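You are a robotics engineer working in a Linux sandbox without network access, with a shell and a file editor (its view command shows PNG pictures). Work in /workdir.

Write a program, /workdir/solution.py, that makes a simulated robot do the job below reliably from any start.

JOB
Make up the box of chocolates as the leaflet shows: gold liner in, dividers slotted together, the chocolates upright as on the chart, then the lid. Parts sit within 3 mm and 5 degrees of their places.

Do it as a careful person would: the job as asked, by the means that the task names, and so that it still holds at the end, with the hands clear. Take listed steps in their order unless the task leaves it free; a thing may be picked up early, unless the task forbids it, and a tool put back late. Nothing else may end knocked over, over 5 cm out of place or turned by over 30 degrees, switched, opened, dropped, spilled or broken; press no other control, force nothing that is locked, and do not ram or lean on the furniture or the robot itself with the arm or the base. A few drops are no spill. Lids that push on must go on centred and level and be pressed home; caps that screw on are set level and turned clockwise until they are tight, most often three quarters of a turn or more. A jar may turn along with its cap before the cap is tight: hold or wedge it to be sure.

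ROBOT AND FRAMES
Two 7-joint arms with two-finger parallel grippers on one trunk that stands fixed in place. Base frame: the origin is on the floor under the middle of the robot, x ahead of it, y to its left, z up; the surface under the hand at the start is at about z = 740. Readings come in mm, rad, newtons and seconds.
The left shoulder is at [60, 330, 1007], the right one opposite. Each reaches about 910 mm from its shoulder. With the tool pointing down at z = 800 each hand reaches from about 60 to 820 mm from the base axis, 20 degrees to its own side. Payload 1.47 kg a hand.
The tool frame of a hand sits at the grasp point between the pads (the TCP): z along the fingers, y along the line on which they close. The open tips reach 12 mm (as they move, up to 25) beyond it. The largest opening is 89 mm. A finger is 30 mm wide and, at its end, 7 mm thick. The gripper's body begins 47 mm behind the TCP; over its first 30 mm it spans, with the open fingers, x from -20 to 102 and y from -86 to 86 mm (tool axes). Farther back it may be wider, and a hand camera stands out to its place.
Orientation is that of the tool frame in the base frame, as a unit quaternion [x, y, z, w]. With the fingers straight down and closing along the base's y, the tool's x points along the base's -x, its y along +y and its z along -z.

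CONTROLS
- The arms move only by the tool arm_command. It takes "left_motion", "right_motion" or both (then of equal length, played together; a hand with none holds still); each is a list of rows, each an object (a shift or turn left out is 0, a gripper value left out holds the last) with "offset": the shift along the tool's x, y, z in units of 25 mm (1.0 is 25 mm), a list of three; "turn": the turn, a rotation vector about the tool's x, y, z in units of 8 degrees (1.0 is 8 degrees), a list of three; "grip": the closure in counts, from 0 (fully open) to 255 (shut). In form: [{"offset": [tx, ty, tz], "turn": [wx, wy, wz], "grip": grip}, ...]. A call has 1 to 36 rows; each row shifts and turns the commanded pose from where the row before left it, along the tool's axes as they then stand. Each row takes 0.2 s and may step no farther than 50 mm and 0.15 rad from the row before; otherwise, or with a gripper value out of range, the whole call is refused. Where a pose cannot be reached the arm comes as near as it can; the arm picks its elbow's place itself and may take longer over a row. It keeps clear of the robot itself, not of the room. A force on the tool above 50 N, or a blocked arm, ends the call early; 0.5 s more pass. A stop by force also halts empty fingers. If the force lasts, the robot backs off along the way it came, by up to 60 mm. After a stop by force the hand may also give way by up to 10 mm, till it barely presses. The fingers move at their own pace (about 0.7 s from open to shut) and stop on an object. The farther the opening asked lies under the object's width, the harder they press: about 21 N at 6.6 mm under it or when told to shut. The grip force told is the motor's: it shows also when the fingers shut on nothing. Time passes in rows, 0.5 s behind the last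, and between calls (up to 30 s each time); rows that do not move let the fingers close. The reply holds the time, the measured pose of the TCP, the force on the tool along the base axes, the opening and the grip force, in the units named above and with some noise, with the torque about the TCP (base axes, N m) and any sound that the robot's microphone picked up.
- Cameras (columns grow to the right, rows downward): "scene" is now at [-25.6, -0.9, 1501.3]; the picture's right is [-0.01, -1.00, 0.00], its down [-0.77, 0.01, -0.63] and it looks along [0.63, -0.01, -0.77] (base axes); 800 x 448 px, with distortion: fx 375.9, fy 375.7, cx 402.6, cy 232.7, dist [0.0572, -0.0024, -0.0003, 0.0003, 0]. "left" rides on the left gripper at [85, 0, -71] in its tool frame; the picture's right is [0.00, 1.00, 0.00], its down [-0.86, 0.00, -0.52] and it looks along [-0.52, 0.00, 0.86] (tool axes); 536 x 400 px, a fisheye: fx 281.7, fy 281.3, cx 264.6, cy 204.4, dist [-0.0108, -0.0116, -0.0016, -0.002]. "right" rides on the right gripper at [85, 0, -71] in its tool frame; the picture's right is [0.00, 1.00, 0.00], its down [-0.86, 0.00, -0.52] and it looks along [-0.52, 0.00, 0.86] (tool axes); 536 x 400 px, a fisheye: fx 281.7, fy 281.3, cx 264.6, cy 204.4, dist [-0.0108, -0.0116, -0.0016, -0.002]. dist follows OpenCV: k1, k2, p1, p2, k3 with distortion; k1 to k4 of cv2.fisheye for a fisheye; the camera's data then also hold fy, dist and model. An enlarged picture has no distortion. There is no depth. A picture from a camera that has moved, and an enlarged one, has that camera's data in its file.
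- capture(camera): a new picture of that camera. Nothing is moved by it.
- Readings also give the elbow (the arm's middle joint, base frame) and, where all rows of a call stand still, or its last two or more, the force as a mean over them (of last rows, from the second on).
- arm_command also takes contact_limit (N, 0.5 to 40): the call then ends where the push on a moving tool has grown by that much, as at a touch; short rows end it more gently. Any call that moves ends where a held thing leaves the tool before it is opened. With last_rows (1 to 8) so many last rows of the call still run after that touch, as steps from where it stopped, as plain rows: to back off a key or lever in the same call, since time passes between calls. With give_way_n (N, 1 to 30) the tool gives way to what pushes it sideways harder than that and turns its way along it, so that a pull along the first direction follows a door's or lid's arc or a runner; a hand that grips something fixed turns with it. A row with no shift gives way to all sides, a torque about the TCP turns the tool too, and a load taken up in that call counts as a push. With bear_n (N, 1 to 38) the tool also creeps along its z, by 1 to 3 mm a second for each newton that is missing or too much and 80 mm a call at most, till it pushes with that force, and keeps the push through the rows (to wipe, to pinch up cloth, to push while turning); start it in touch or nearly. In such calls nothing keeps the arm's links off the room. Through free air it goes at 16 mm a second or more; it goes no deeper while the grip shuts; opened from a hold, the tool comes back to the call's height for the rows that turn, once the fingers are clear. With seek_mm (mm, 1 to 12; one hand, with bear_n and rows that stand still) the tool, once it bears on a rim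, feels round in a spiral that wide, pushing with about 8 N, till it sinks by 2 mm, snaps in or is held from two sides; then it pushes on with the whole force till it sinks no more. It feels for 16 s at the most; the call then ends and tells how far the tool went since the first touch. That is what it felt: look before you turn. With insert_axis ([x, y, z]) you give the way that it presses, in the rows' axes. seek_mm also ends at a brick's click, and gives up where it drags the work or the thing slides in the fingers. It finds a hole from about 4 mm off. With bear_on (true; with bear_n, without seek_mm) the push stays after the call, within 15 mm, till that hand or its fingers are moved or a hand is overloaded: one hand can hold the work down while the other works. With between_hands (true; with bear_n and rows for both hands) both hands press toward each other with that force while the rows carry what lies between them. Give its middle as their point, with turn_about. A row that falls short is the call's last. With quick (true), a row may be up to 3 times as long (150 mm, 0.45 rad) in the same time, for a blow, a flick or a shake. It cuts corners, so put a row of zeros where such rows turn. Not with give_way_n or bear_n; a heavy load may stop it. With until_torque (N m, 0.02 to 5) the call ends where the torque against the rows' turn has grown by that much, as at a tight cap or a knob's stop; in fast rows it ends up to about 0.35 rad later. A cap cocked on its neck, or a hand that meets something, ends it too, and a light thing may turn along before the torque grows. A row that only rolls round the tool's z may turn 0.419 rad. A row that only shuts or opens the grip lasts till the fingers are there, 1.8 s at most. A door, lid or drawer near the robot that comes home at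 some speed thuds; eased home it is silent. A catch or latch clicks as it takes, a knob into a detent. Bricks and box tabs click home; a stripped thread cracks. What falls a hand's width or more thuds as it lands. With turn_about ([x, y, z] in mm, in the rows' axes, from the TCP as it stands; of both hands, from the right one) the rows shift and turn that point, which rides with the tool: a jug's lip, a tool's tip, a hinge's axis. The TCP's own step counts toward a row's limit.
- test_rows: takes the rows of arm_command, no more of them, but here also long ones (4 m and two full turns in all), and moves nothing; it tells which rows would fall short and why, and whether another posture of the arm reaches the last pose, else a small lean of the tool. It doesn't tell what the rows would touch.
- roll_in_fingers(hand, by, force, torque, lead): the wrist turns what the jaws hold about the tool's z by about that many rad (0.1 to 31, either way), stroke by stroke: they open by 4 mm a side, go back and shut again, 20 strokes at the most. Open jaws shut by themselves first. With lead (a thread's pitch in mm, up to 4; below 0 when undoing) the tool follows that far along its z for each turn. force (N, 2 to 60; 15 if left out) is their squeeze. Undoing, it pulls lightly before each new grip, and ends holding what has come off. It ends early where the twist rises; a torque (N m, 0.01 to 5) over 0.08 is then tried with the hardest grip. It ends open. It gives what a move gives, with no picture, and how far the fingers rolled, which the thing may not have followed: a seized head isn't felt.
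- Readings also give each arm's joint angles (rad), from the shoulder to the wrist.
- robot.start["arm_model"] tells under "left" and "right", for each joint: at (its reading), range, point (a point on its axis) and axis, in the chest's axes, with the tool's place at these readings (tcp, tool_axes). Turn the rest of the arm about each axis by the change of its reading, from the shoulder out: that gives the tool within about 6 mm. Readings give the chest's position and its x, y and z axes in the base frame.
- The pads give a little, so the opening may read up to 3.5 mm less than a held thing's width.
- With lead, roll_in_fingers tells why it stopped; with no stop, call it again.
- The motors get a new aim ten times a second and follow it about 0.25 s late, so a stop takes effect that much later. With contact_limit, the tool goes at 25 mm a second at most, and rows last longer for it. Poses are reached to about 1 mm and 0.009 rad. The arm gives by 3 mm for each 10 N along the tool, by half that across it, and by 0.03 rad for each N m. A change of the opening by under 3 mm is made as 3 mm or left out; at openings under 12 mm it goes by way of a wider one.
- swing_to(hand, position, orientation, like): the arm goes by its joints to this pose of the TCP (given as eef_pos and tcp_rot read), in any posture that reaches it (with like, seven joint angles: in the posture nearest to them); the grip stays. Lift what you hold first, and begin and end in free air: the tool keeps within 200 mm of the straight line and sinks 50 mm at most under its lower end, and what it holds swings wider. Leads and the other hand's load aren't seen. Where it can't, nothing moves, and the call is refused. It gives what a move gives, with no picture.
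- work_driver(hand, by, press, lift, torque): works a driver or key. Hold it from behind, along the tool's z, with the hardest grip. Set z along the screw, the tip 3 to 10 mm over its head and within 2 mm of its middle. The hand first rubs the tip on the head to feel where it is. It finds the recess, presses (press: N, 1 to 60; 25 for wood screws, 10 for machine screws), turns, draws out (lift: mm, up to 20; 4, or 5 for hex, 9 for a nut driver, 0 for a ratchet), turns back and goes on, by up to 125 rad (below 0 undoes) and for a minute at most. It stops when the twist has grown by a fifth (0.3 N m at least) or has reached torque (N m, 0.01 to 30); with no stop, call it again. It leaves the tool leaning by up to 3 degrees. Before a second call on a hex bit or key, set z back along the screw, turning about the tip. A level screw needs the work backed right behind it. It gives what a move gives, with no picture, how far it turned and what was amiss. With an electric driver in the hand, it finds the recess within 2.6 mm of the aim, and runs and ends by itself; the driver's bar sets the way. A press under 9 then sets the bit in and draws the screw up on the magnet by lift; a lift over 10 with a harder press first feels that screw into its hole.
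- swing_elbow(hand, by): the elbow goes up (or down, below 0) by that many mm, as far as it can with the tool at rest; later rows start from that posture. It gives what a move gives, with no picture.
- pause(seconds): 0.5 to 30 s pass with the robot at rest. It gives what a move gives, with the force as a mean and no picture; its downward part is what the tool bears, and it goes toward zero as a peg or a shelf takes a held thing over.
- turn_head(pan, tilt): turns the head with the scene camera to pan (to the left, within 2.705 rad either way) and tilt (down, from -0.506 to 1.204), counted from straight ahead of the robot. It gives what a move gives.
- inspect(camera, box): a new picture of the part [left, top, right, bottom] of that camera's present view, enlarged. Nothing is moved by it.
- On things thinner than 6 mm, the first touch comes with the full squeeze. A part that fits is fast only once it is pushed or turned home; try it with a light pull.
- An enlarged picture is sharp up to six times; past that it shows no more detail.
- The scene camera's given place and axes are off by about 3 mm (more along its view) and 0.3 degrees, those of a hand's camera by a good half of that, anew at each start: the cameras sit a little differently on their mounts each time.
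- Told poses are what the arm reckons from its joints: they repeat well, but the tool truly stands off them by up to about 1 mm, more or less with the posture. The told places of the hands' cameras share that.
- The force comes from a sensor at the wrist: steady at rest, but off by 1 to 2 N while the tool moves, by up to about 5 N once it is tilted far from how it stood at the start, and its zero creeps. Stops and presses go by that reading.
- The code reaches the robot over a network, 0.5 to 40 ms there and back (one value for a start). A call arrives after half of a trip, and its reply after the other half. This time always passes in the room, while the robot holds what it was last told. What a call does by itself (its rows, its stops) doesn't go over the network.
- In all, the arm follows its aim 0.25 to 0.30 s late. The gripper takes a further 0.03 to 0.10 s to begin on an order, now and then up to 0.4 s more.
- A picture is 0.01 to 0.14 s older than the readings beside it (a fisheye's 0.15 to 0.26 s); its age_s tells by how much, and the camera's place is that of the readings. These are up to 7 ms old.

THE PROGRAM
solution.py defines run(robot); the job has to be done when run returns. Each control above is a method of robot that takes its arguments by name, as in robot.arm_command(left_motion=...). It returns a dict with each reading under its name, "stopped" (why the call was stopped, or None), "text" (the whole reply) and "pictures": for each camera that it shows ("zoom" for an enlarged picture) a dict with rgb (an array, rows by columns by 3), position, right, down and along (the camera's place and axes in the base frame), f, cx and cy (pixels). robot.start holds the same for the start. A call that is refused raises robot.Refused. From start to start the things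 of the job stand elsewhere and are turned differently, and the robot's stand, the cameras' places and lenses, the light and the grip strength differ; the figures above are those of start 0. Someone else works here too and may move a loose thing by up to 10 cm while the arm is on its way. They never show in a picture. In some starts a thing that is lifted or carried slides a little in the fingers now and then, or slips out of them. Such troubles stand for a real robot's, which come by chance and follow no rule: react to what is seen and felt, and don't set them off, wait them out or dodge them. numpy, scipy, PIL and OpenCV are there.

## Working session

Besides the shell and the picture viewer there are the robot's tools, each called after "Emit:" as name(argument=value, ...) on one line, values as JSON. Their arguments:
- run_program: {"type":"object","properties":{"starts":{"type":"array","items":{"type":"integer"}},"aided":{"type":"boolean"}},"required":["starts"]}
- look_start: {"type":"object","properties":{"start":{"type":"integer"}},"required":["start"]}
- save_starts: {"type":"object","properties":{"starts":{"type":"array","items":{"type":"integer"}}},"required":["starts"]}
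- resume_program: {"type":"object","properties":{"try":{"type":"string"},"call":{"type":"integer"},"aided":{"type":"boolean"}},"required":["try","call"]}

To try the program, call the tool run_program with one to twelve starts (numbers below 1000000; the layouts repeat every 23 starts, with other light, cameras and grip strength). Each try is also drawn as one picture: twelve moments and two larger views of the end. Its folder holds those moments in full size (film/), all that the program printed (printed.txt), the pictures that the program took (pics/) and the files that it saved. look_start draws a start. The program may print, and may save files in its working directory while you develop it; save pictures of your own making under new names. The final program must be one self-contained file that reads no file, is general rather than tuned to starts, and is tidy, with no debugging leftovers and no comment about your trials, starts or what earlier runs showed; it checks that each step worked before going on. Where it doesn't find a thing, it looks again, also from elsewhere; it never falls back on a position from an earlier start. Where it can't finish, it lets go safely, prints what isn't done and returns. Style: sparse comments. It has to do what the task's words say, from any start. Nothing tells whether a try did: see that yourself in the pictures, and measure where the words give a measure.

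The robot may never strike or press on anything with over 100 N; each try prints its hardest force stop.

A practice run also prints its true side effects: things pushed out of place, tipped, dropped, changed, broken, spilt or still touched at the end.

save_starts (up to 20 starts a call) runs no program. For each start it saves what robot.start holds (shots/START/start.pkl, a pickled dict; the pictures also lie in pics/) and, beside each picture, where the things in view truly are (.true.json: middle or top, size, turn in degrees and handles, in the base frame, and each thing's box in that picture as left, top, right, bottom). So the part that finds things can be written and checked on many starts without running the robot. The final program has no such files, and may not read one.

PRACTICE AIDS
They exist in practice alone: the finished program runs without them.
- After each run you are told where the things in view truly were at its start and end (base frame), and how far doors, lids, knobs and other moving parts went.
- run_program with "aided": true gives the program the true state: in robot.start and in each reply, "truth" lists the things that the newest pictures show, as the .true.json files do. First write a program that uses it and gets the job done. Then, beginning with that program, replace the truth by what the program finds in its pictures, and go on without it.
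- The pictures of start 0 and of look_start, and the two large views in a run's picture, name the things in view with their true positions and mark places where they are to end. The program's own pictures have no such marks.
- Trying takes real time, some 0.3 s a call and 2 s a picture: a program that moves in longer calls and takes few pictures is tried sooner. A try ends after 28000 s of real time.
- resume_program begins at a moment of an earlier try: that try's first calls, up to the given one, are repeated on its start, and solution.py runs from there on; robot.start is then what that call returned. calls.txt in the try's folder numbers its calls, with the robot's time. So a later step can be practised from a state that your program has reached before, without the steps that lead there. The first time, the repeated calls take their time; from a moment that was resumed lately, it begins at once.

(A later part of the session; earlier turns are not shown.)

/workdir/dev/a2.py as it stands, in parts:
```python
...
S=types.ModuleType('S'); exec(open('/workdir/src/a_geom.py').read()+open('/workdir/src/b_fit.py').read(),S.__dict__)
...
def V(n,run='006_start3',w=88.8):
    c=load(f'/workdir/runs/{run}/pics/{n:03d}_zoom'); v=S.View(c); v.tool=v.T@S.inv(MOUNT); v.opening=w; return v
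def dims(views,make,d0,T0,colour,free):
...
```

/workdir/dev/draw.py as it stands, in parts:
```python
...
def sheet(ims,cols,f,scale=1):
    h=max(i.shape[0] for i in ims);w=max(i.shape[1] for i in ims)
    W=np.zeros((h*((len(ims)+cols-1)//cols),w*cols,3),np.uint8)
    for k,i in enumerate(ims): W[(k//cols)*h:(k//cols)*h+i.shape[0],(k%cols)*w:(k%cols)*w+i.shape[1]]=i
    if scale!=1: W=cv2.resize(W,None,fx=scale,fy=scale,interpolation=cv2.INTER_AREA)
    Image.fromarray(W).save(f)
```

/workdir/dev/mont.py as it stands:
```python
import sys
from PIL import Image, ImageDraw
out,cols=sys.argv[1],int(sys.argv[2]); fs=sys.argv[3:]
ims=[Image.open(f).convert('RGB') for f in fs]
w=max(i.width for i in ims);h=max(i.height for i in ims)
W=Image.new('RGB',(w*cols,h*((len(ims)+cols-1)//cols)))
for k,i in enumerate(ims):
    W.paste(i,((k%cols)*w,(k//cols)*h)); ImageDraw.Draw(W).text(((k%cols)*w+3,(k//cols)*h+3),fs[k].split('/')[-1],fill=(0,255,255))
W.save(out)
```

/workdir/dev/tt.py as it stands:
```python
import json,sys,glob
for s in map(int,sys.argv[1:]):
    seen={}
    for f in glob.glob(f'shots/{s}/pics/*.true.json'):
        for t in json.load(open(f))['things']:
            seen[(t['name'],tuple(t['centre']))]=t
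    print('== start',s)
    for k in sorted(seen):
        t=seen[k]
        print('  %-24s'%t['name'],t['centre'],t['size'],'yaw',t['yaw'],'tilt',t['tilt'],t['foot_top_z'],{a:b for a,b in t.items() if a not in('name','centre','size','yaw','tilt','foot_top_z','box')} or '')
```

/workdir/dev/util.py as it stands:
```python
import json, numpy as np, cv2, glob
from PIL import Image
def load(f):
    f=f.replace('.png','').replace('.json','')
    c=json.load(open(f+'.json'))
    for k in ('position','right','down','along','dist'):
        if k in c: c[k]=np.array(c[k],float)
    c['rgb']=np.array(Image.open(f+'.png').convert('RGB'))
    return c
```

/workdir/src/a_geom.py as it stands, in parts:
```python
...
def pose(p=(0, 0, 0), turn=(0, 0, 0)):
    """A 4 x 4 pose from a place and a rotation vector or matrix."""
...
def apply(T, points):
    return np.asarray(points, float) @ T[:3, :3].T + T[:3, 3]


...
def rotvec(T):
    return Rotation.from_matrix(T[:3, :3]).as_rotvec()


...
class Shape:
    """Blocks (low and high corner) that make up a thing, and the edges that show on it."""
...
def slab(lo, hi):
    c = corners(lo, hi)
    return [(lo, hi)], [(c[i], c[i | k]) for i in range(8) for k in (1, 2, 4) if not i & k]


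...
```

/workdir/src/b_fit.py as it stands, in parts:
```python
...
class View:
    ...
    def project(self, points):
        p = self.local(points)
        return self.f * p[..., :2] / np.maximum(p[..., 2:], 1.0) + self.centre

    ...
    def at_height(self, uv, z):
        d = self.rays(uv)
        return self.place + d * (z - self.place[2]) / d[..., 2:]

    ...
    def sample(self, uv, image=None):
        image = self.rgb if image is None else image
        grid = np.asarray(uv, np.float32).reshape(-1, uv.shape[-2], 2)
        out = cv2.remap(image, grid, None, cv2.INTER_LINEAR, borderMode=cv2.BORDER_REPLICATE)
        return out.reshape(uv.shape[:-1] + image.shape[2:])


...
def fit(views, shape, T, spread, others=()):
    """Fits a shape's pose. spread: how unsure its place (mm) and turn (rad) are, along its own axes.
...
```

View /workdir/dev/m1.png

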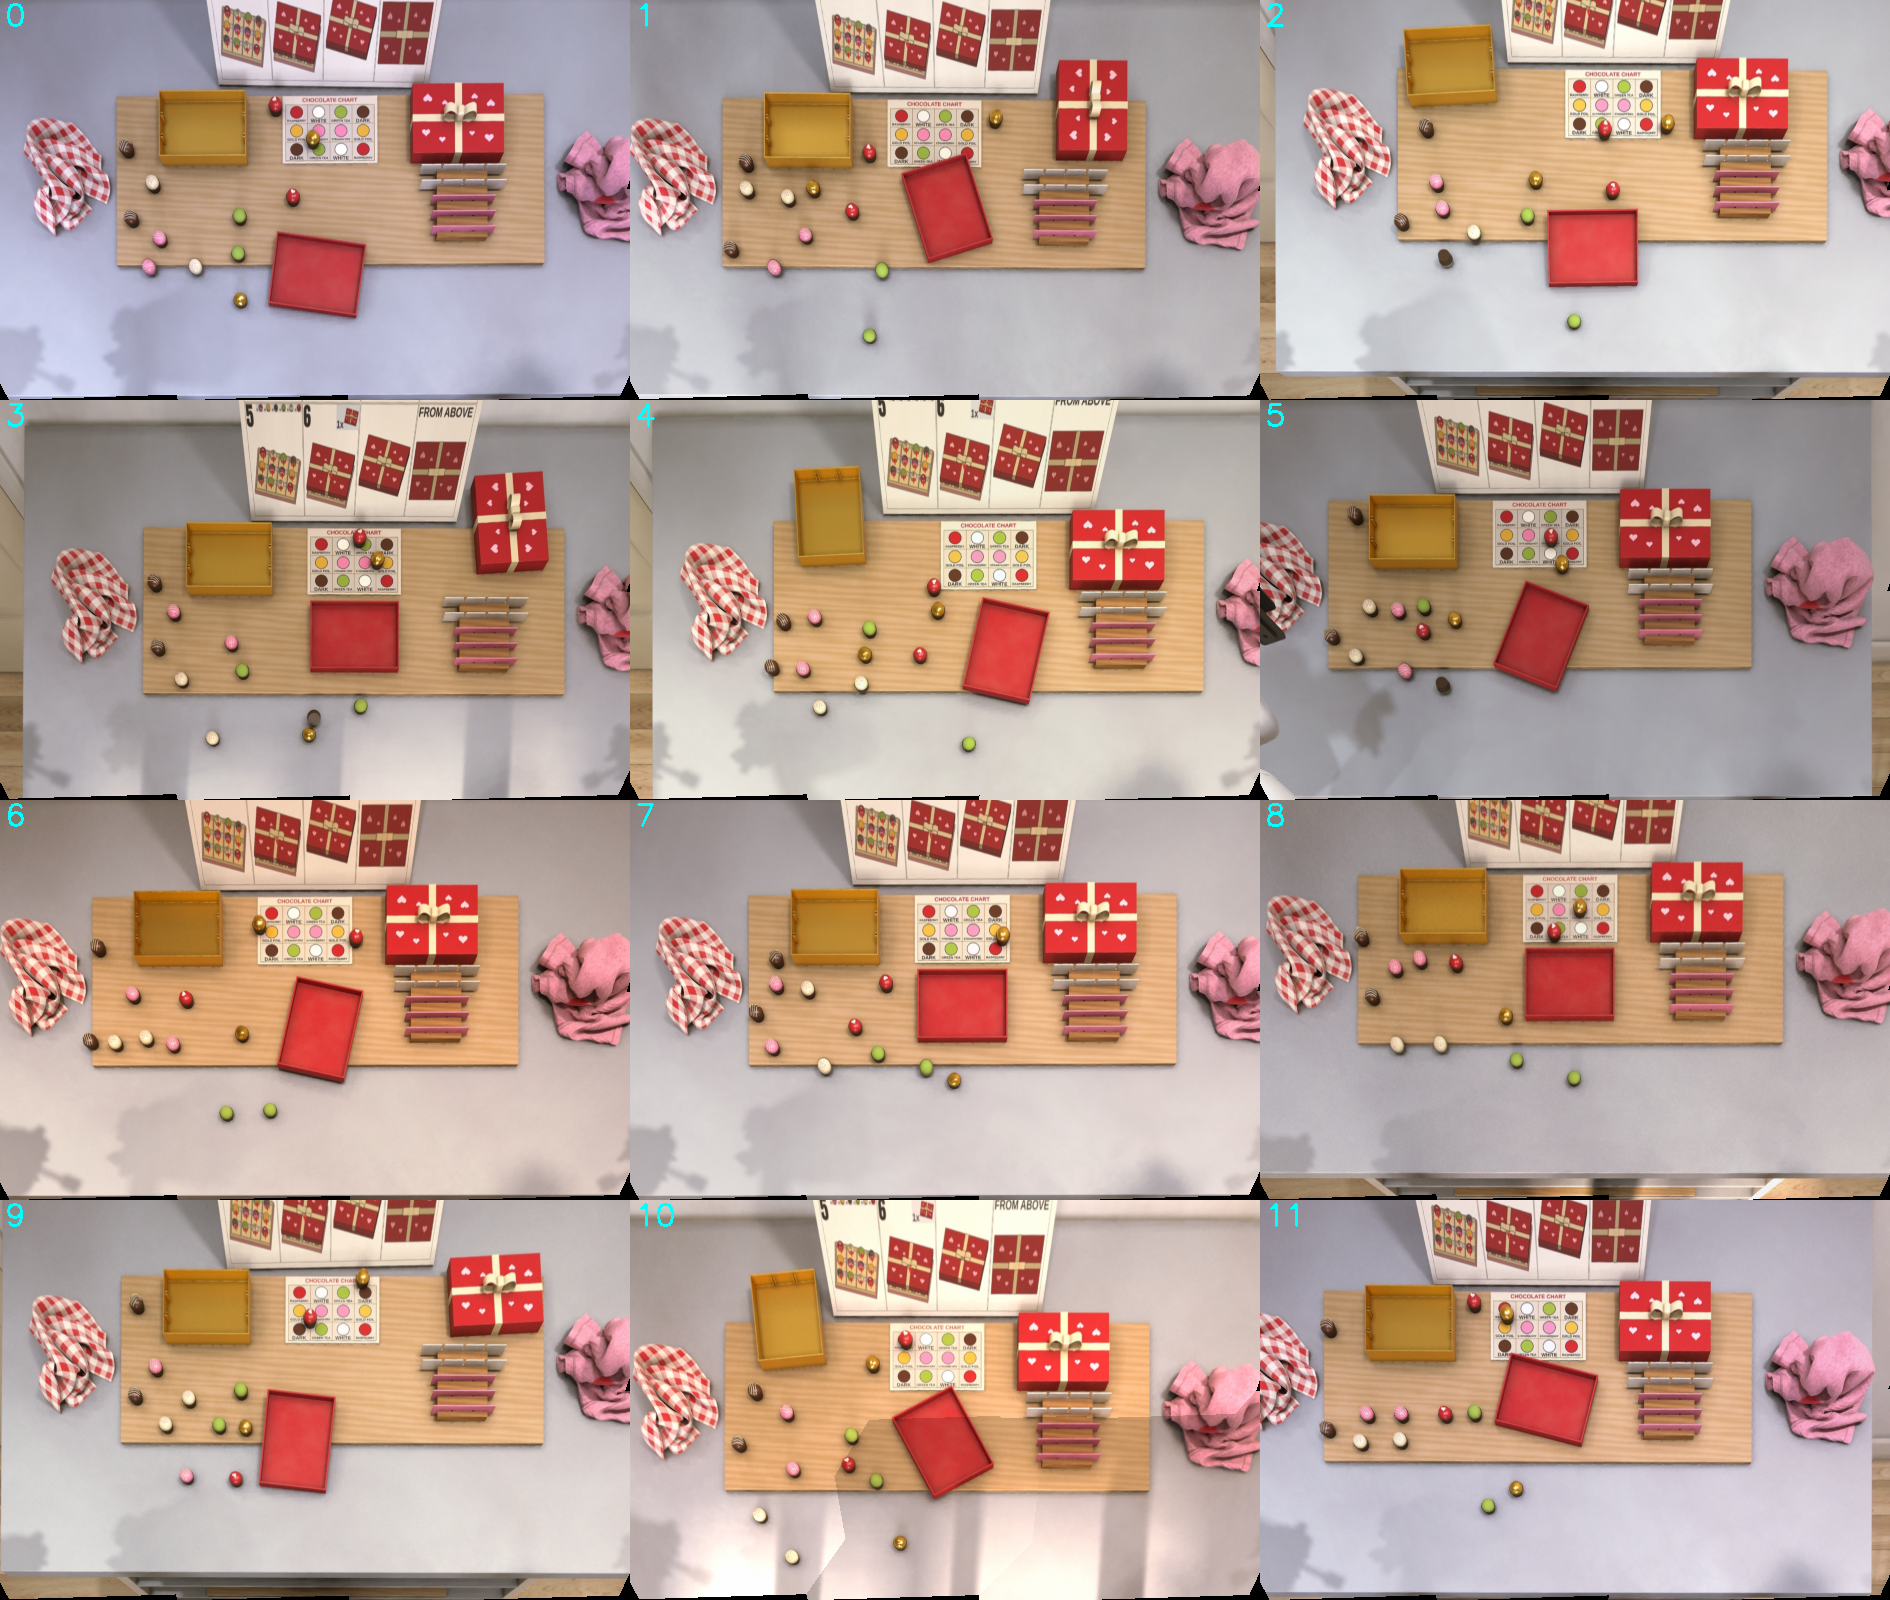

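View /workdir/dev/m2.png

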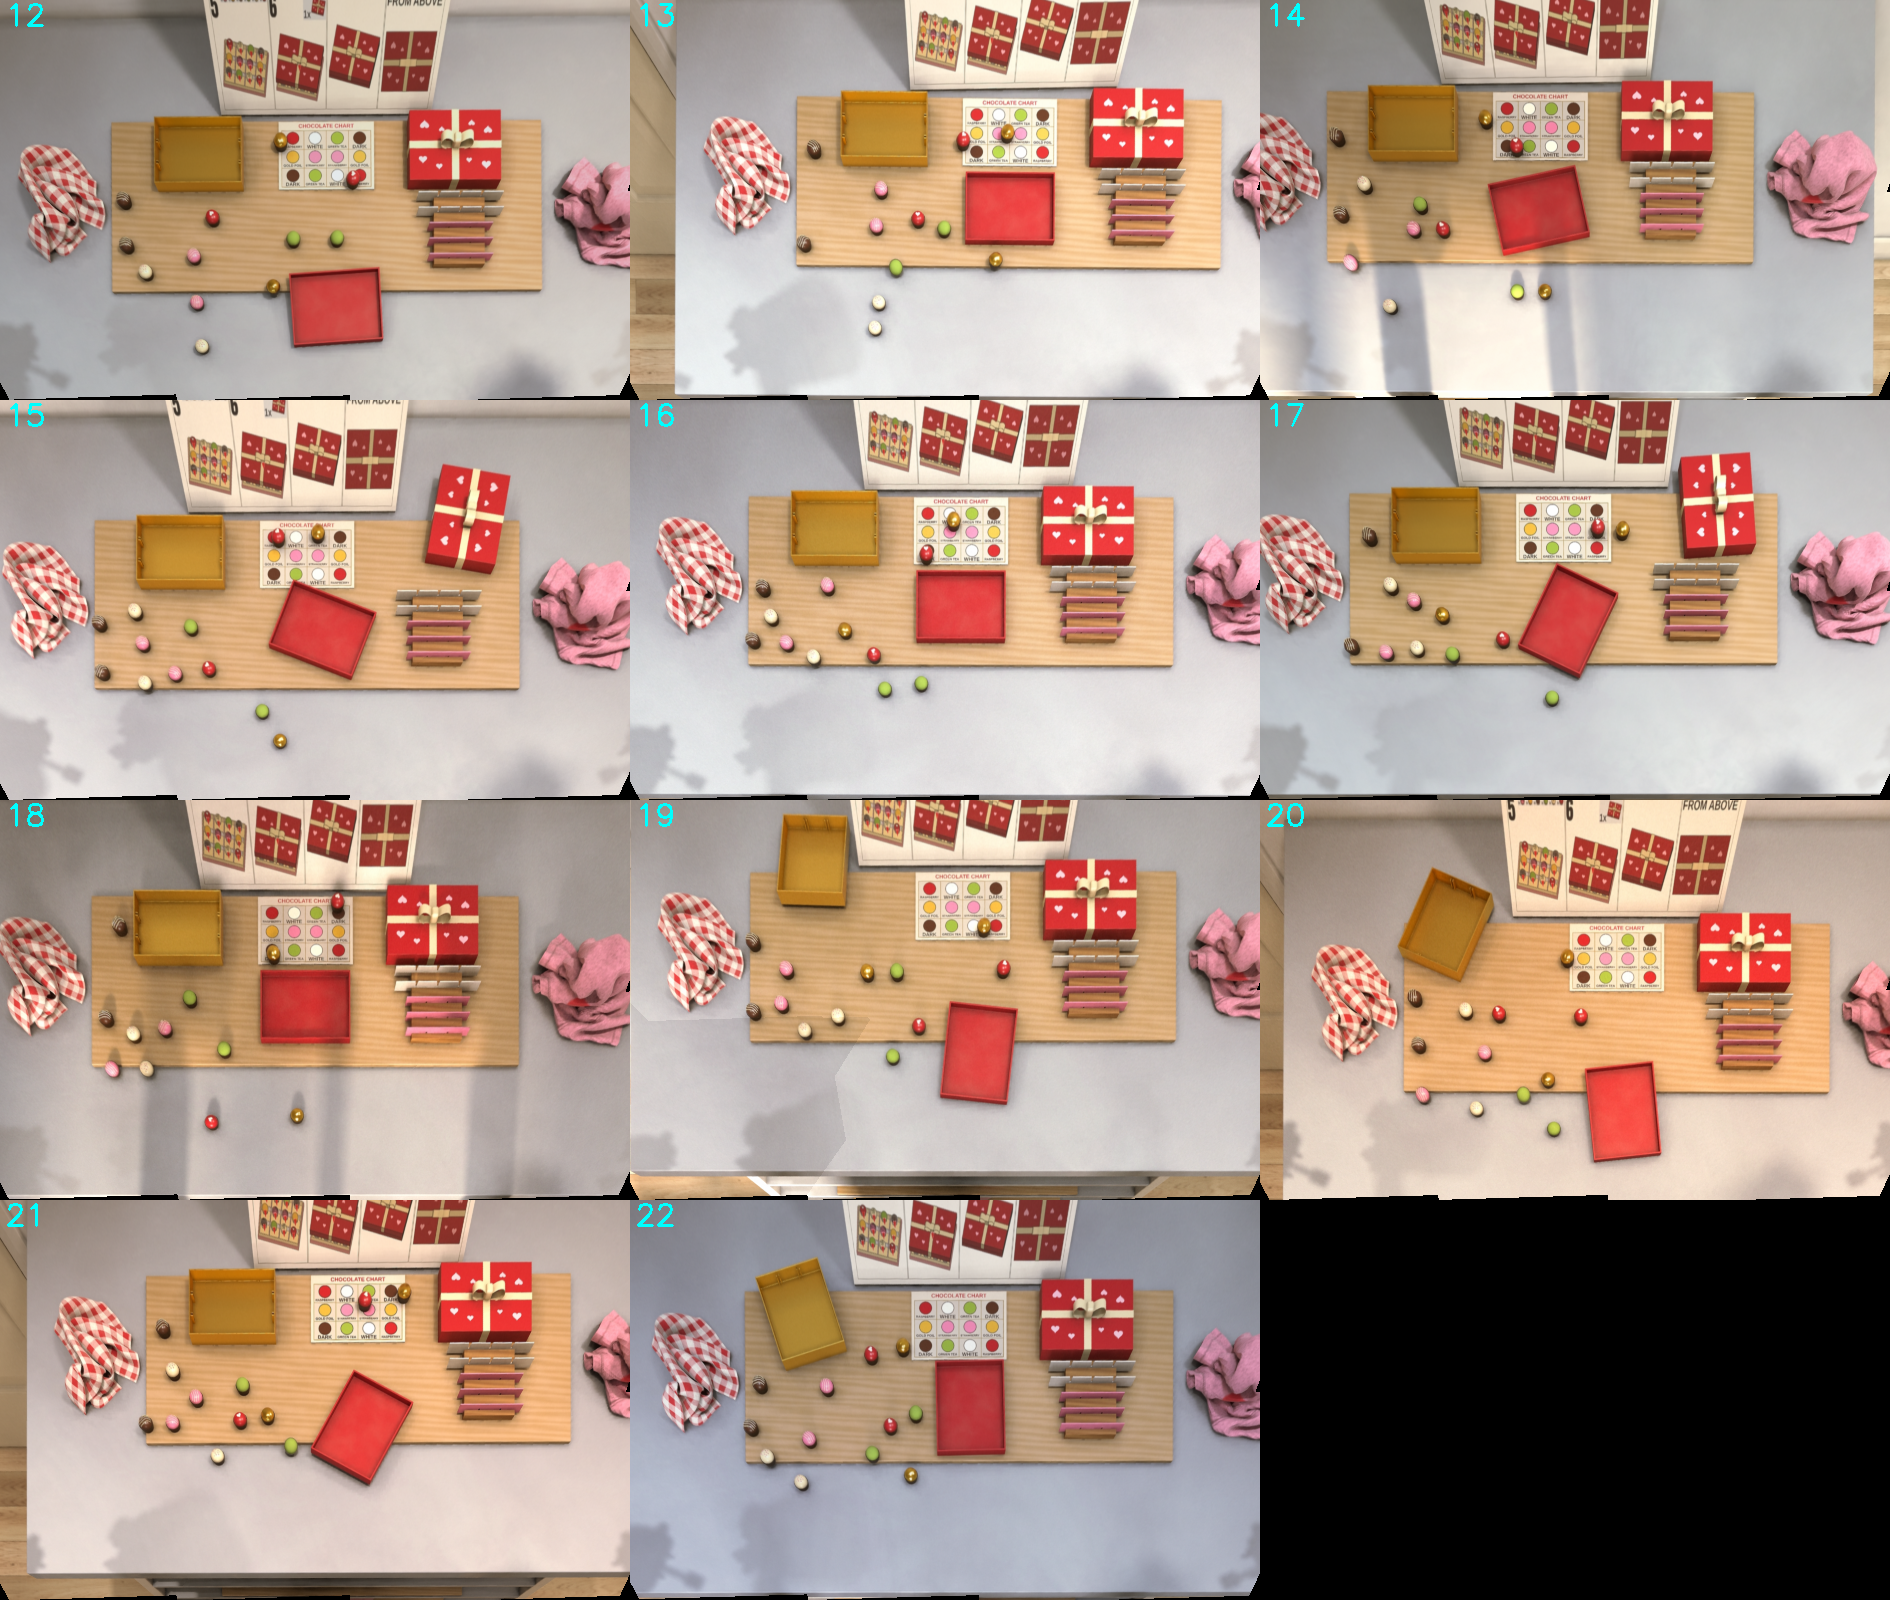

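```bash
cd /workdir && python3 dev/mont.py dev/m1.png 4 $(ls runs/006_start3/pics/0[5-7]*_zoom.png | head -12) && cat runs/006_start3/printed.txt | head -40; python3 dev/tt.py 3
```

```text
== start 3
  dark chocolate           [560.0, 325.0, 758.0] [27.0, 27.0, 21.0] yaw -90.0 tilt 0 [748.0, 769.0] 
  dark chocolate           [691.0, 332.0, 758.0] [27.0, 27.0, 21.0] yaw 69.0 tilt 0 [748.0, 769.0] 
  gold foil chocolate      [390.0, 22.0, 750.0] [27.0, 27.0, 21.0] yaw -47.0 tilt 0 [740.0, 761.0] 
  gold foil chocolate      [737.0, -116.0, 760.0] [27.0, 27.0, 21.0] yaw -93.0 tilt 0 [750.0, 771.0] 
  gold liner               [737.0, 180.0, 758.0] [170.0, 128.0, 21.0] yaw -90.0 tilt 0 [748.0, 769.0] 
  green tea chocolate      [513.0, 155.0, 758.0] [27.0, 27.0, 21.0] yaw -133.0 tilt 0 [748.0, 769.0] 
  long divider             [620.0, -330.0, 762.0] [165.0, 2.0, 18.0] yaw -90.0 tilt 0 [753.0, 771.0] 
  long divider             [650.0, -330.0, 762.0] [165.0, 2.0, 18.0] yaw -90.0 tilt 0 [753.0, 771.0] 
  raspberry chocolate      [423.0, 12.0, 753.0] [27.0, 27.0, 21.0] yaw 136.0 tilt 131 [731.0, 774.0] 
  red box bottom           [585.0, -70.0, 754.0] [178.0, 136.0, 13.0] yaw -90.0 tilt 0 [748.0, 761.0] 
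  short divider            [530.0, -330.0, 762.0] [123.0, 2.0, 18.0] yaw -90.0 tilt 0 [753.0, 771.0] 
  short divider            [560.0, -330.0, 762.0] [123.0, 2.0, 18.0] yaw -90.0 tilt 0 [753.0, 771.0] 
  short divider            [590.0, -330.0, 762.0] [123.0, 2.0, 18.0] yaw -90.0 tilt 0 [753.0, 771.0] 
  strawberry chocolate     [569.0, 177.0, 758.0] [27.0, 27.0, 21.0] yaw -4.0 tilt 0 [748.0, 769.0] 
  strawberry chocolate     [631.0, 293.0, 758.0] [27.0, 27.0, 21.0] yaw -100.0 tilt 0 [748.0, 769.0] 
  white chocolate          [381.0, 217.0, 750.0] [27.0, 27.0, 21.0] yaw -146.0 tilt 0 [740.0, 761.0] 
```

View /workdir/dev/m1.png

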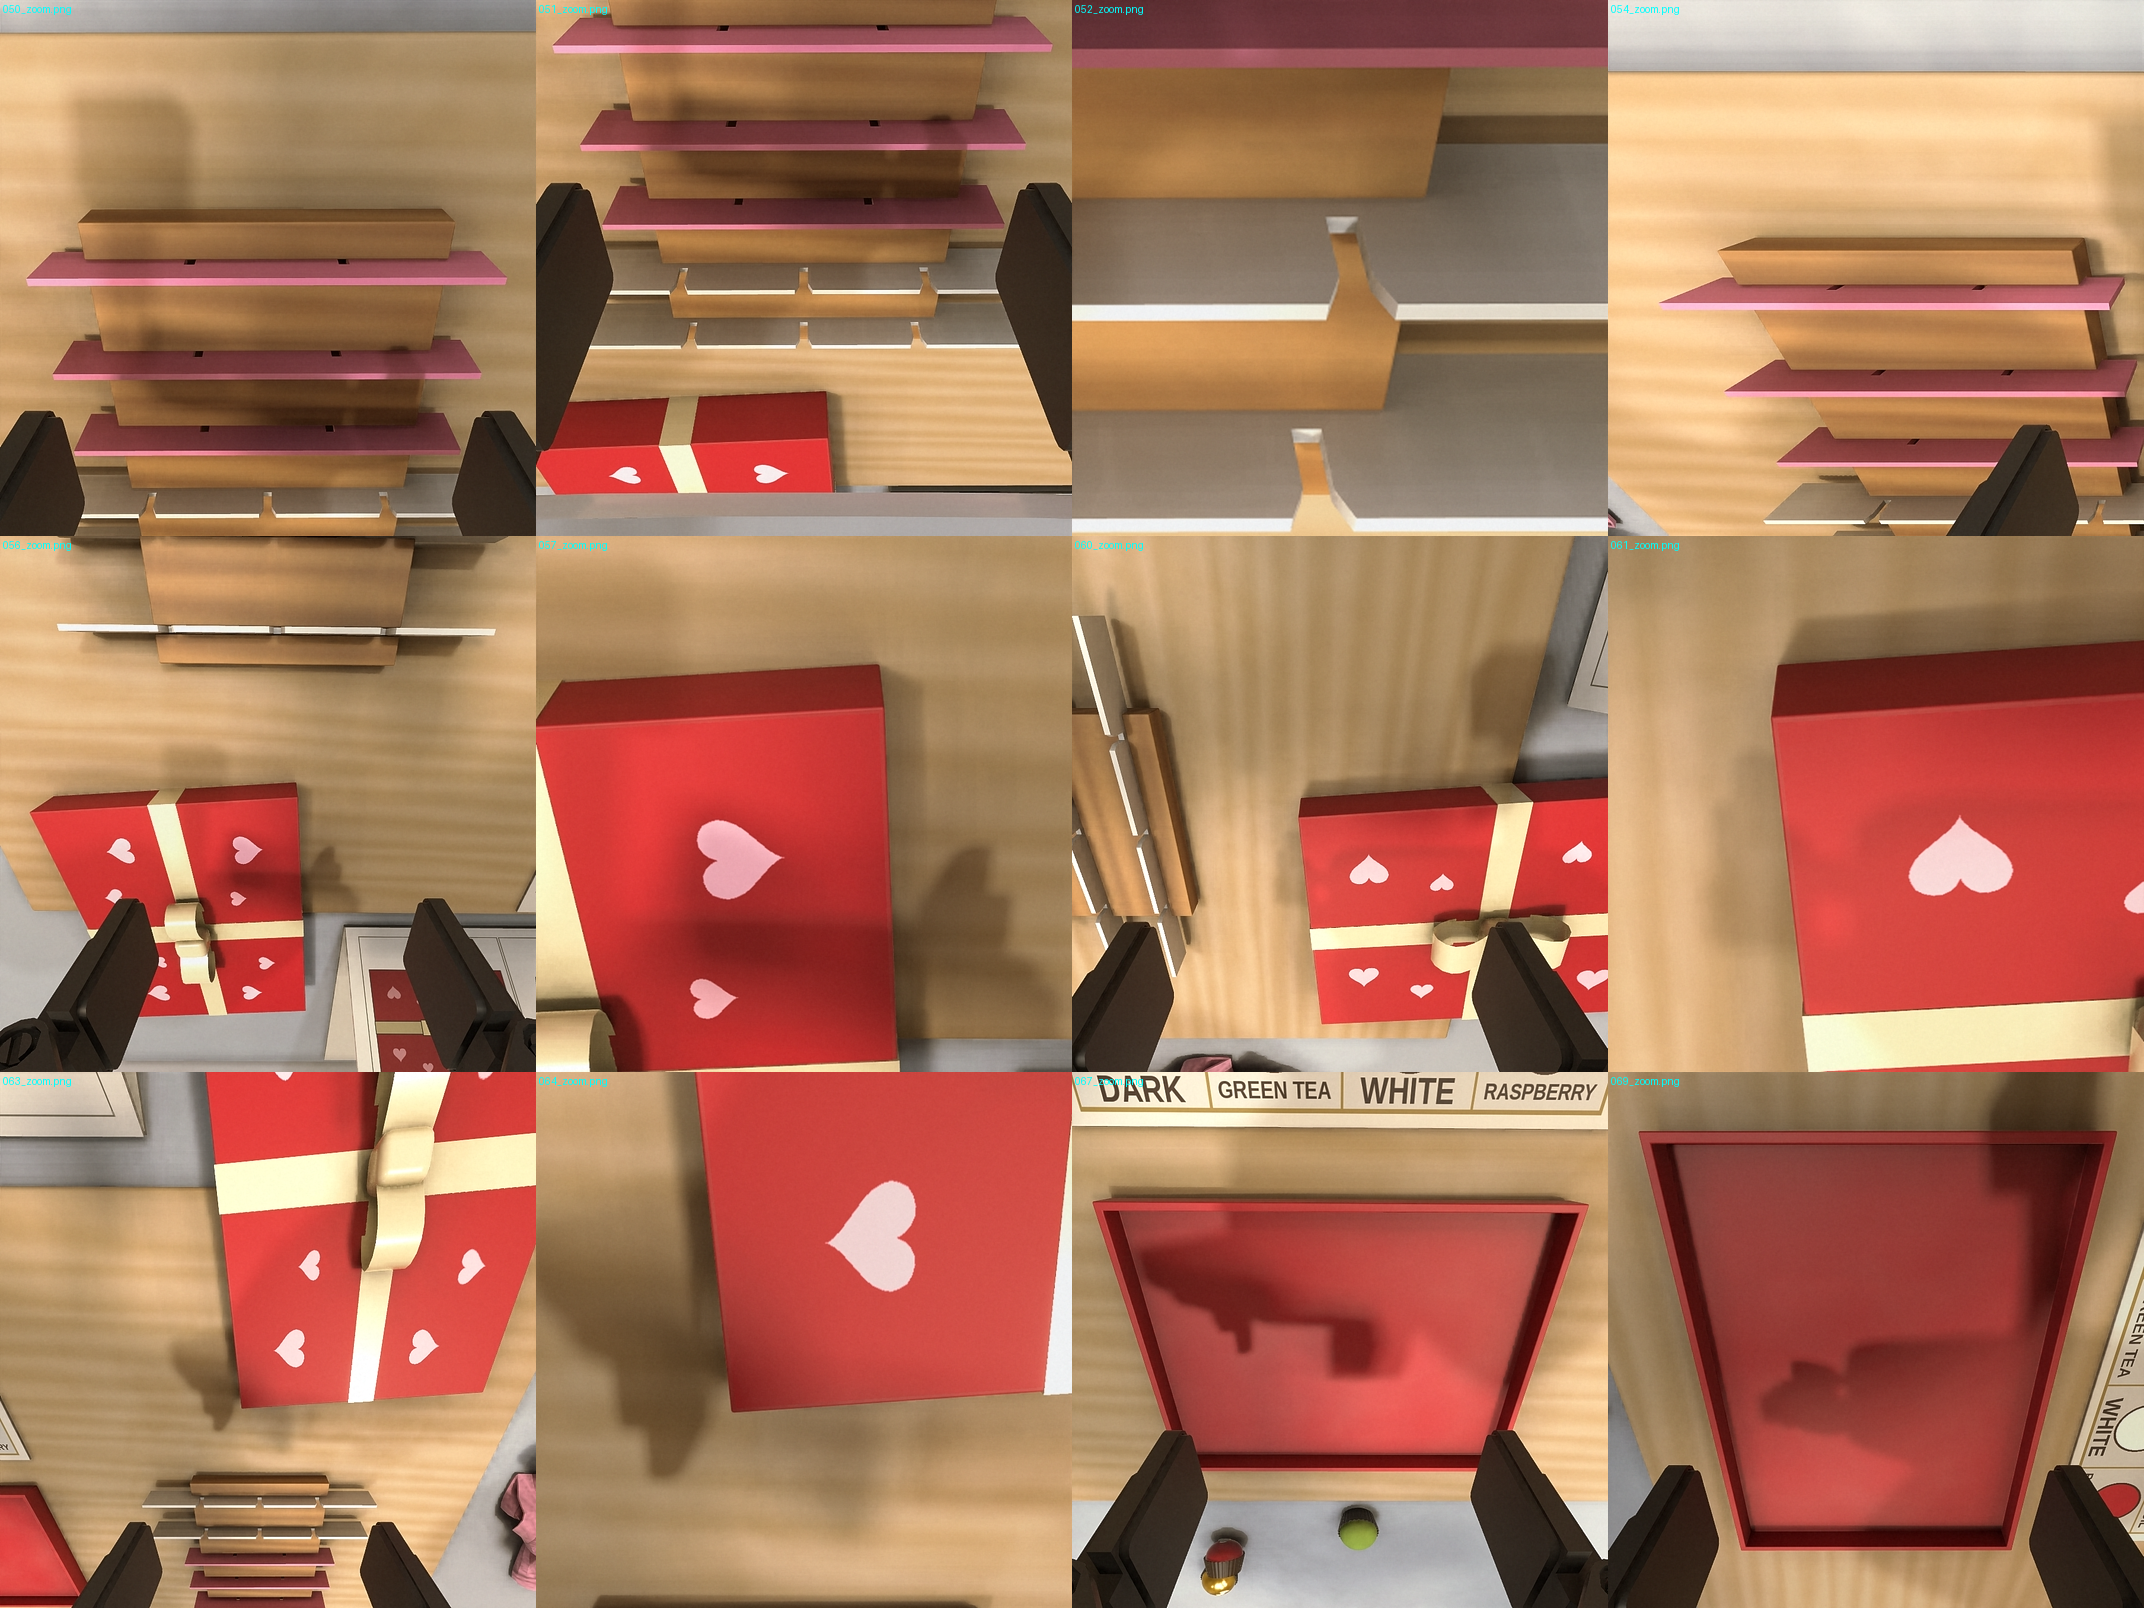

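```bash
cd /workdir && cat dev/a2.py dev/a3.py; cat dev/e3.py | head -70
```

```text
import sys; sys.path.insert(0,'/workdir/dev')
from util import *; from draw import *
import types,time
S=types.ModuleType('S'); exec(open('/workdir/src/a_geom.py').read()+open('/workdir/src/b_fit.py').read(),S.__dict__)
from scipy import optimize
np.set_printoptions(precision=2,suppress=True,linewidth=200)
MOUNT=S.pose([85,0,-71],np.array([[0,1,0],[-.8565,0,-.5163],[-.5163,0,.8565]]).T)
def V(n,run='006_start3',w=88.8):
    c=load(f'/workdir/runs/{run}/pics/{n:03d}_zoom'); v=S.View(c); v.tool=v.T@S.inv(MOUNT); v.opening=w; return v
def dims(views,make,d0,T0,colour,free):
    d=np.array(d0,float); Ts=[T0]*len(views)
    for it in range(5):
        sh=S.Shape(*make(d),colour); rows=[];rhs=[];ws=[]
        for i,v in enumerate(views):
            Ts[i],q=S.fit([v],sh,Ts[i],[3,3,2,.01,.01,.02] if it==0 else [.5,.5,.5,.005,.005,.005])
            e=S.Edges(v,sh,Ts[i],(),2.5,False); off,st=e.nearest(0.9 if it<2 else .4)
            J=np.zeros((e.count,len(free)+6*len(views))); J[:,len(free)+6*i:len(free)+6*i+6]=e.jacobian
            E0=np.array(make(d)[1],float)
            for k,f in enumerate(free):
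                d2=d.copy(); d2[f]+=.01; dE=(np.array(make(d2)[1],float)-E0).mean(1)/.01
                J[:,k]=(dE[e.line]*e.jacobian[:,:3]).sum(1)
            rows.append(J);rhs.append(off);ws.append(st)
            if it==4: print(Ts[i][:3,3],np.degrees(S.rotvec(Ts[i])),q,{int(l):round(float(np.median(off[e.line==l])),2) for l in set(e.line)})
        J=np.vstack(rows);r=np.concatenate(rhs);w=np.concatenate(ws);x=np.zeros(J.shape[1])
        for _ in range(8):
            W=w/(1+((r-J@x)/.3)**2)**2; x=np.linalg.solve((J.T*W)@J+1e-3*np.eye(len(x)),J.T@(W*r))
        d[free]+=x[:len(free)]; print(d)
    return [overlay(S,v,[(sh,T)],1) for v,T in zip(views,Ts)]
if __name__=='__main__':
    t=time.time()
    a=dims([V(n) for n in (67,69,72)],lambda d:S.tray(*d),[178,136,13,3,2.5],S.pose([585,-70,748],[0,0,-np.pi/2]),(1,-1,0),[1,2,3,4])
    a+=dims([V(n) for n in (76,79,83)],lambda d:S.tray(*d),[170,128,21,1.5,1.5],S.pose([737,180,748],[0,0,-np.pi/2]),(.5,.5,-1),[1,2,3,4])
    print(time.time()-t)
    sheet(a,3,'/workdir/dev/m1.png')
from a2 import *
import pickle
out=pickle.load(open(sys.argv[1]+'/out.pkl','rb'))
BOX=S.Shape(*S.tray(178,135.8,13.6,2.8,3.5),(1,-1,0))
T=S.pose([585,-70,748],[0,0,-np.pi/2]); T0=None
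np.set_printoptions(precision=2,suppress=True,linewidth=200,floatmode='fixed',sign=' ')
for tag,(p,R),r,z in out:
    v=S.View(z); v.tool=v.T@S.inv(MOUNT); v.opening=88.8
    T,q=S.fit([v],BOX,T,[3,3,2,.01,.01,.02])
    if T0 is None: T0=T
    true=T0@S.inv(T)@v.tool; cmd=S.pose(p,R)
    f=lambda A:np.r_[A[:3,3]-p,1000*S.rotvec(A@S.inv(cmd))]
    print('%-6s'%tag,'eef',np.array(r['right_eef_pos'])-p,'cam',f(v.tool),'true',f(true))
def run(robot):
    import sys
    sys.stdout = open('log.txt','w')
    b = Bot(robot)
    Z = lambda h, c, s: zoom(robot, h, handcam(b, h), cube(c, s))
    b.move('right', [400,-330,900], down(0))
    b.move('left', [400,400,900], down(0))
    # fingers
    for g in (0, 100, 170, 215, 250):
        b.grip('right', g, 2)
        robot.inspect(camera='right', box=[110,190,420,400] if g<150 else [190,200,340,350])
    # small moves
    for d in ([.2,0,0],[.2,0,0],[.2,0,0],[.5,0,0],[-.2,0,0],[-.2,0,0],[-.5,0,0],[0,.3,0],[0,.3,0],[0,-.3,0],[0,-.3,0],[0,0,.3],[0,0,.3],[0,0,-.3],[0,0,0],[0,0,0],[0,2,0],[0,-2,0],[2,0,0],[-2,0,0]):
        b.last = robot.arm_command(right_motion=[{'offset': [v/25 for v in d]}])
        print(d, b.last['right_eef_pos'], b.last['right_tcp_rot'], b.last['right_joint angles'], b.last['time_s'])
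    for d in (.1,.1,.1,.3,-.1,-.1,-.3,1,-1):
        b.last = robot.arm_command(right_motion=[{'turn': [0,0,d/8]}])
        print(d, b.last['right_eef_pos'], b.last['right_tcp_rot'], b.last['right_joint angles'], b.last['time_s'])
    b.grip('right', 0)
    # dividers, lid
    b.move('right', [560,-330,815], down(0))
    Z('right', [530,-330,762],[20,130,20]); Z('right', [620,-330,762],[20,170,20]); Z('right',[620,-290,765],[10,20,20])
    b.move('right', [560,-230,815], down(0))
    Z('right', [530,-330,762],[20,130,20])
    b.move('right', [740,-330,850], down(0))
    Z('right', [735,-333,770],[150,190,30]); Z('right',[735,-333,775],[40,80,30])
    b.move('right', [730,-330,850], down(-np.pi/2))
    Z('right', [735,-333,770],[150,190,30]); Z('right',[735,-333,775],[40,80,30])
    b.move('right', [680,-330,850], down(-np.pi))
    Z('right', [735,-333,770],[150,190,30]); Z('right',[735,-333,775],[40,80,30])
    b.move('right', [585,-70,830], down(-np.pi))
    Z('right', [585,-70,755],[146,188,15])
    b.move('right', [585,-70,830], down(-np.pi/2))
    Z('right', [585,-70,755],[146,188,15])
    b.move('right', [585,-70,830], down(0))
    Z('right', [585,-70,755],[146,188,15])
    b.move('right', [400,-330,900], down(0))
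    # liner
    b.move('left', [737,180,840], down(0))
    Z('left', [737,180,758],[138,180,22]); Z('left', [716,262,758],[20,20,24])
    b.move('left', [716,180,810], down(np.pi/2))
    Z('left', [737,180,758],[138,180,22]); Z('left', [716,98,758],[20,20,24])
    b.move('left', [660,180,840], down(np.pi))
    Z('left', [737,180,758],[138,180,22]); Z('left', [716,98,758],[20,20,24])
    b.move('left', [600,180,850], down(0))
    b.move('left', [569,177,800], down(0))
    Z('left', [569,177,758],[30,30,24]); Z('left', [513,155,758],[30,30,24])
    b.move('left', [480,177,800], down(0))
    Z('left', [569,177,758],[30,30,24]); Z('left', [513,155,758],[30,30,24])
    b.move('left', [423,40,810], down(0))
    Z('left', [423,12,753],[36,36,30])
    b.move('left', [330,40,810], down(0))
    Z('left', [423,12,753],[36,36,30])
    sys.stdout.flush()
```

```bash
cd /workdir/dev && cat > a16.py <<'E'
from a2 import *
vs=[V(n) for n in (56,60,63)]
for v in vs: print(v.place)
c=np.mean([vs[0].at_height([186,405],775),vs[1].at_height([425,400],775),vs[2].at_height([395,100],775)],0); print(c)
def lid(d):
    b,e=S.slab((-d[0]/2,-d[1]/2,0),(d[0]/2,d[1]/2,d[2])); return b,e
best=None
for yaw in (0,.03,.06,.09):
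  for dx in (-15,0,15):
    T,q=S.fit(vs,S.Shape(*lid([178,136,20]),(1,-1,0)),S.pose([c[0]+dx,c[1],748],[0,0,yaw]),[8,8,3,.01,.01,.03])
    print(T[:3,3],np.degrees(S.rotvec(T)),q)
    if best is None or q>best[0]: best=q,T
a=dims(vs,lid,[178,136,20],best[1],(1,-1,0),[0,1,2])
sheet(a,3,'m1.png')
E
python3 a16.py
```

```text
[ 655.1 -329.2  921.1]
[ 729.7 -245.6  922.7]
[ 765.  -330.8  922.7]
[ 814.29 -384.01  775.  ]
[ 812.59 -381.8   749.62] [-0.66 -0.23  3.81] 0.8188976377952756
[ 812.5  -381.89  749.71] [-0.73 -0.16  3.69] 0.8188976377952756
[ 812.54 -381.79  749.66] [-0.66 -0.18  3.76] 0.7952755905511811
[ 812.57 -381.79  749.67] [-0.65 -0.21  3.8 ] 0.8188976377952756
[ 812.56 -381.78  749.66] [-0.67 -0.18  3.78] 0.8188976377952756
[ 812.63 -381.76  749.57] [-0.6  -0.23  3.82] 0.7952755905511811
[ 812.6  -381.76  749.6 ] [-0.61 -0.25  3.83] 0.8188976377952756
[ 812.59 -381.79  749.59] [-0.64 -0.24  3.82] 0.8188976377952756
[ 812.6  -381.79  749.63] [-0.64 -0.23  3.81] 0.8031496062992126
[ 812.54 -381.83  749.65] [-0.73 -0.15  3.8 ] 0.8346456692913385
[ 812.57 -381.78  749.6 ] [-0.67 -0.23  3.83] 0.8110236220472441
[ 812.66 -381.75  749.51] [-0.63 -0.22  3.86] 0.8188976377952756
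[177.59 135.7   20.7 ]
[177.52 135.61  20.74]
[177.73 135.61  20.67]
[177.79 135.64  20.68]
[ 812.02 -382.45  750.11] [-0.21  0.04  3.9 ] 0.9827586206896551 {0: -0.06, 1: 0.0, 3: -0.0, 4: -0.01, 5: -0.03, 7: 0.09, 10: 0.05}
[ 812.05 -379.91  750.88] [0.14 0.01 3.77] 1.0 {3: -0.02, 4: 0.01, 5: -0.15, 6: 0.01, 7: -0.03}
[ 813.01 -381.49  749.94] [-0.25 -0.06  3.92] 0.9230769230769231 {3: -0.0, 4: 0.02, 7: 0.01}
[177.63 135.72  20.73]
```

View /workdir/dev/m1.png

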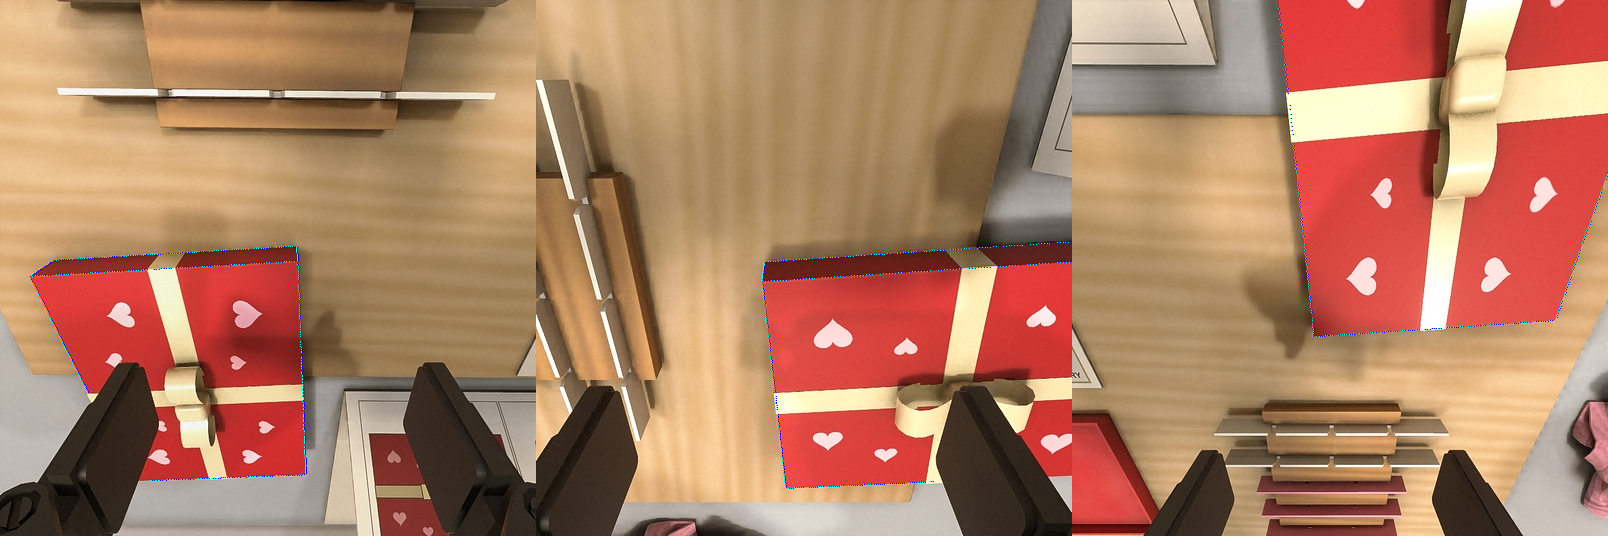

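```bash
cd /workdir/dev && cat > a17.py <<'E'
from a2 import *
def plane(v,o,ex,ey,nx,ny,k):
    gx=np.arange(-nx,nx,1/k);gy=np.arange(-ny,ny,1/k)
    im=v.sample(v.project(o+gx[None,:,None]*ex+gy[:,None,None]*ey)).clip(0,255).astype(np.uint8).copy()
    for t in range(-nx,nx+1,5):
        cv2.line(im,(int((t+nx)*k),0),(int((t+nx)*k),12 if t%10==0 else 6),(0,255,255)); 
    for t in range(-ny,ny+1,5):
        cv2.line(im,(0,int((t+ny)*k)),(12 if t%10==0 else 6,int((t+ny)*k)),(0,255,255)); 
    cv2.line(im,(int(nx*k),0),(int(nx*k),2000),(0,255,0));cv2.line(im,(0,int(ny*k)),(2000,int(ny*k)),(0,255,0))
    return im
if __name__=='__main__':
    T60=S.pose([812.05,-379.91,750.88],np.radians([0.14,0.01,3.77])); T63=S.pose([813.01,-381.49,749.94],np.radians([-0.25,-0.06,3.92]));T56=S.pose([812.02,-382.45,750.11],np.radians([-0.21,0.04,3.9]))
    ims=[]
    ims.append(plane(V(63),S.apply(T63,[0,0,20.7]),T63[:3,0],T63[:3,1],50,30,8))
    ims.append(plane(V(63),S.apply(T63,[0,0,20.7+16]),T63[:3,0],T63[:3,1],50,30,8))
    ims.append(plane(V(56),S.apply(T56,[0,0,20.7+16]),T56[:3,0],T56[:3,1],50,30,8))
    ims.append(plane(V(60),S.apply(T60,[0,6.5,20.7]),T60[:3,0],-T60[:3,2],50,30,8))
    sheet(ims,2,'m1.png')
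E
python3 a17.py
```

```text
(no output)
```

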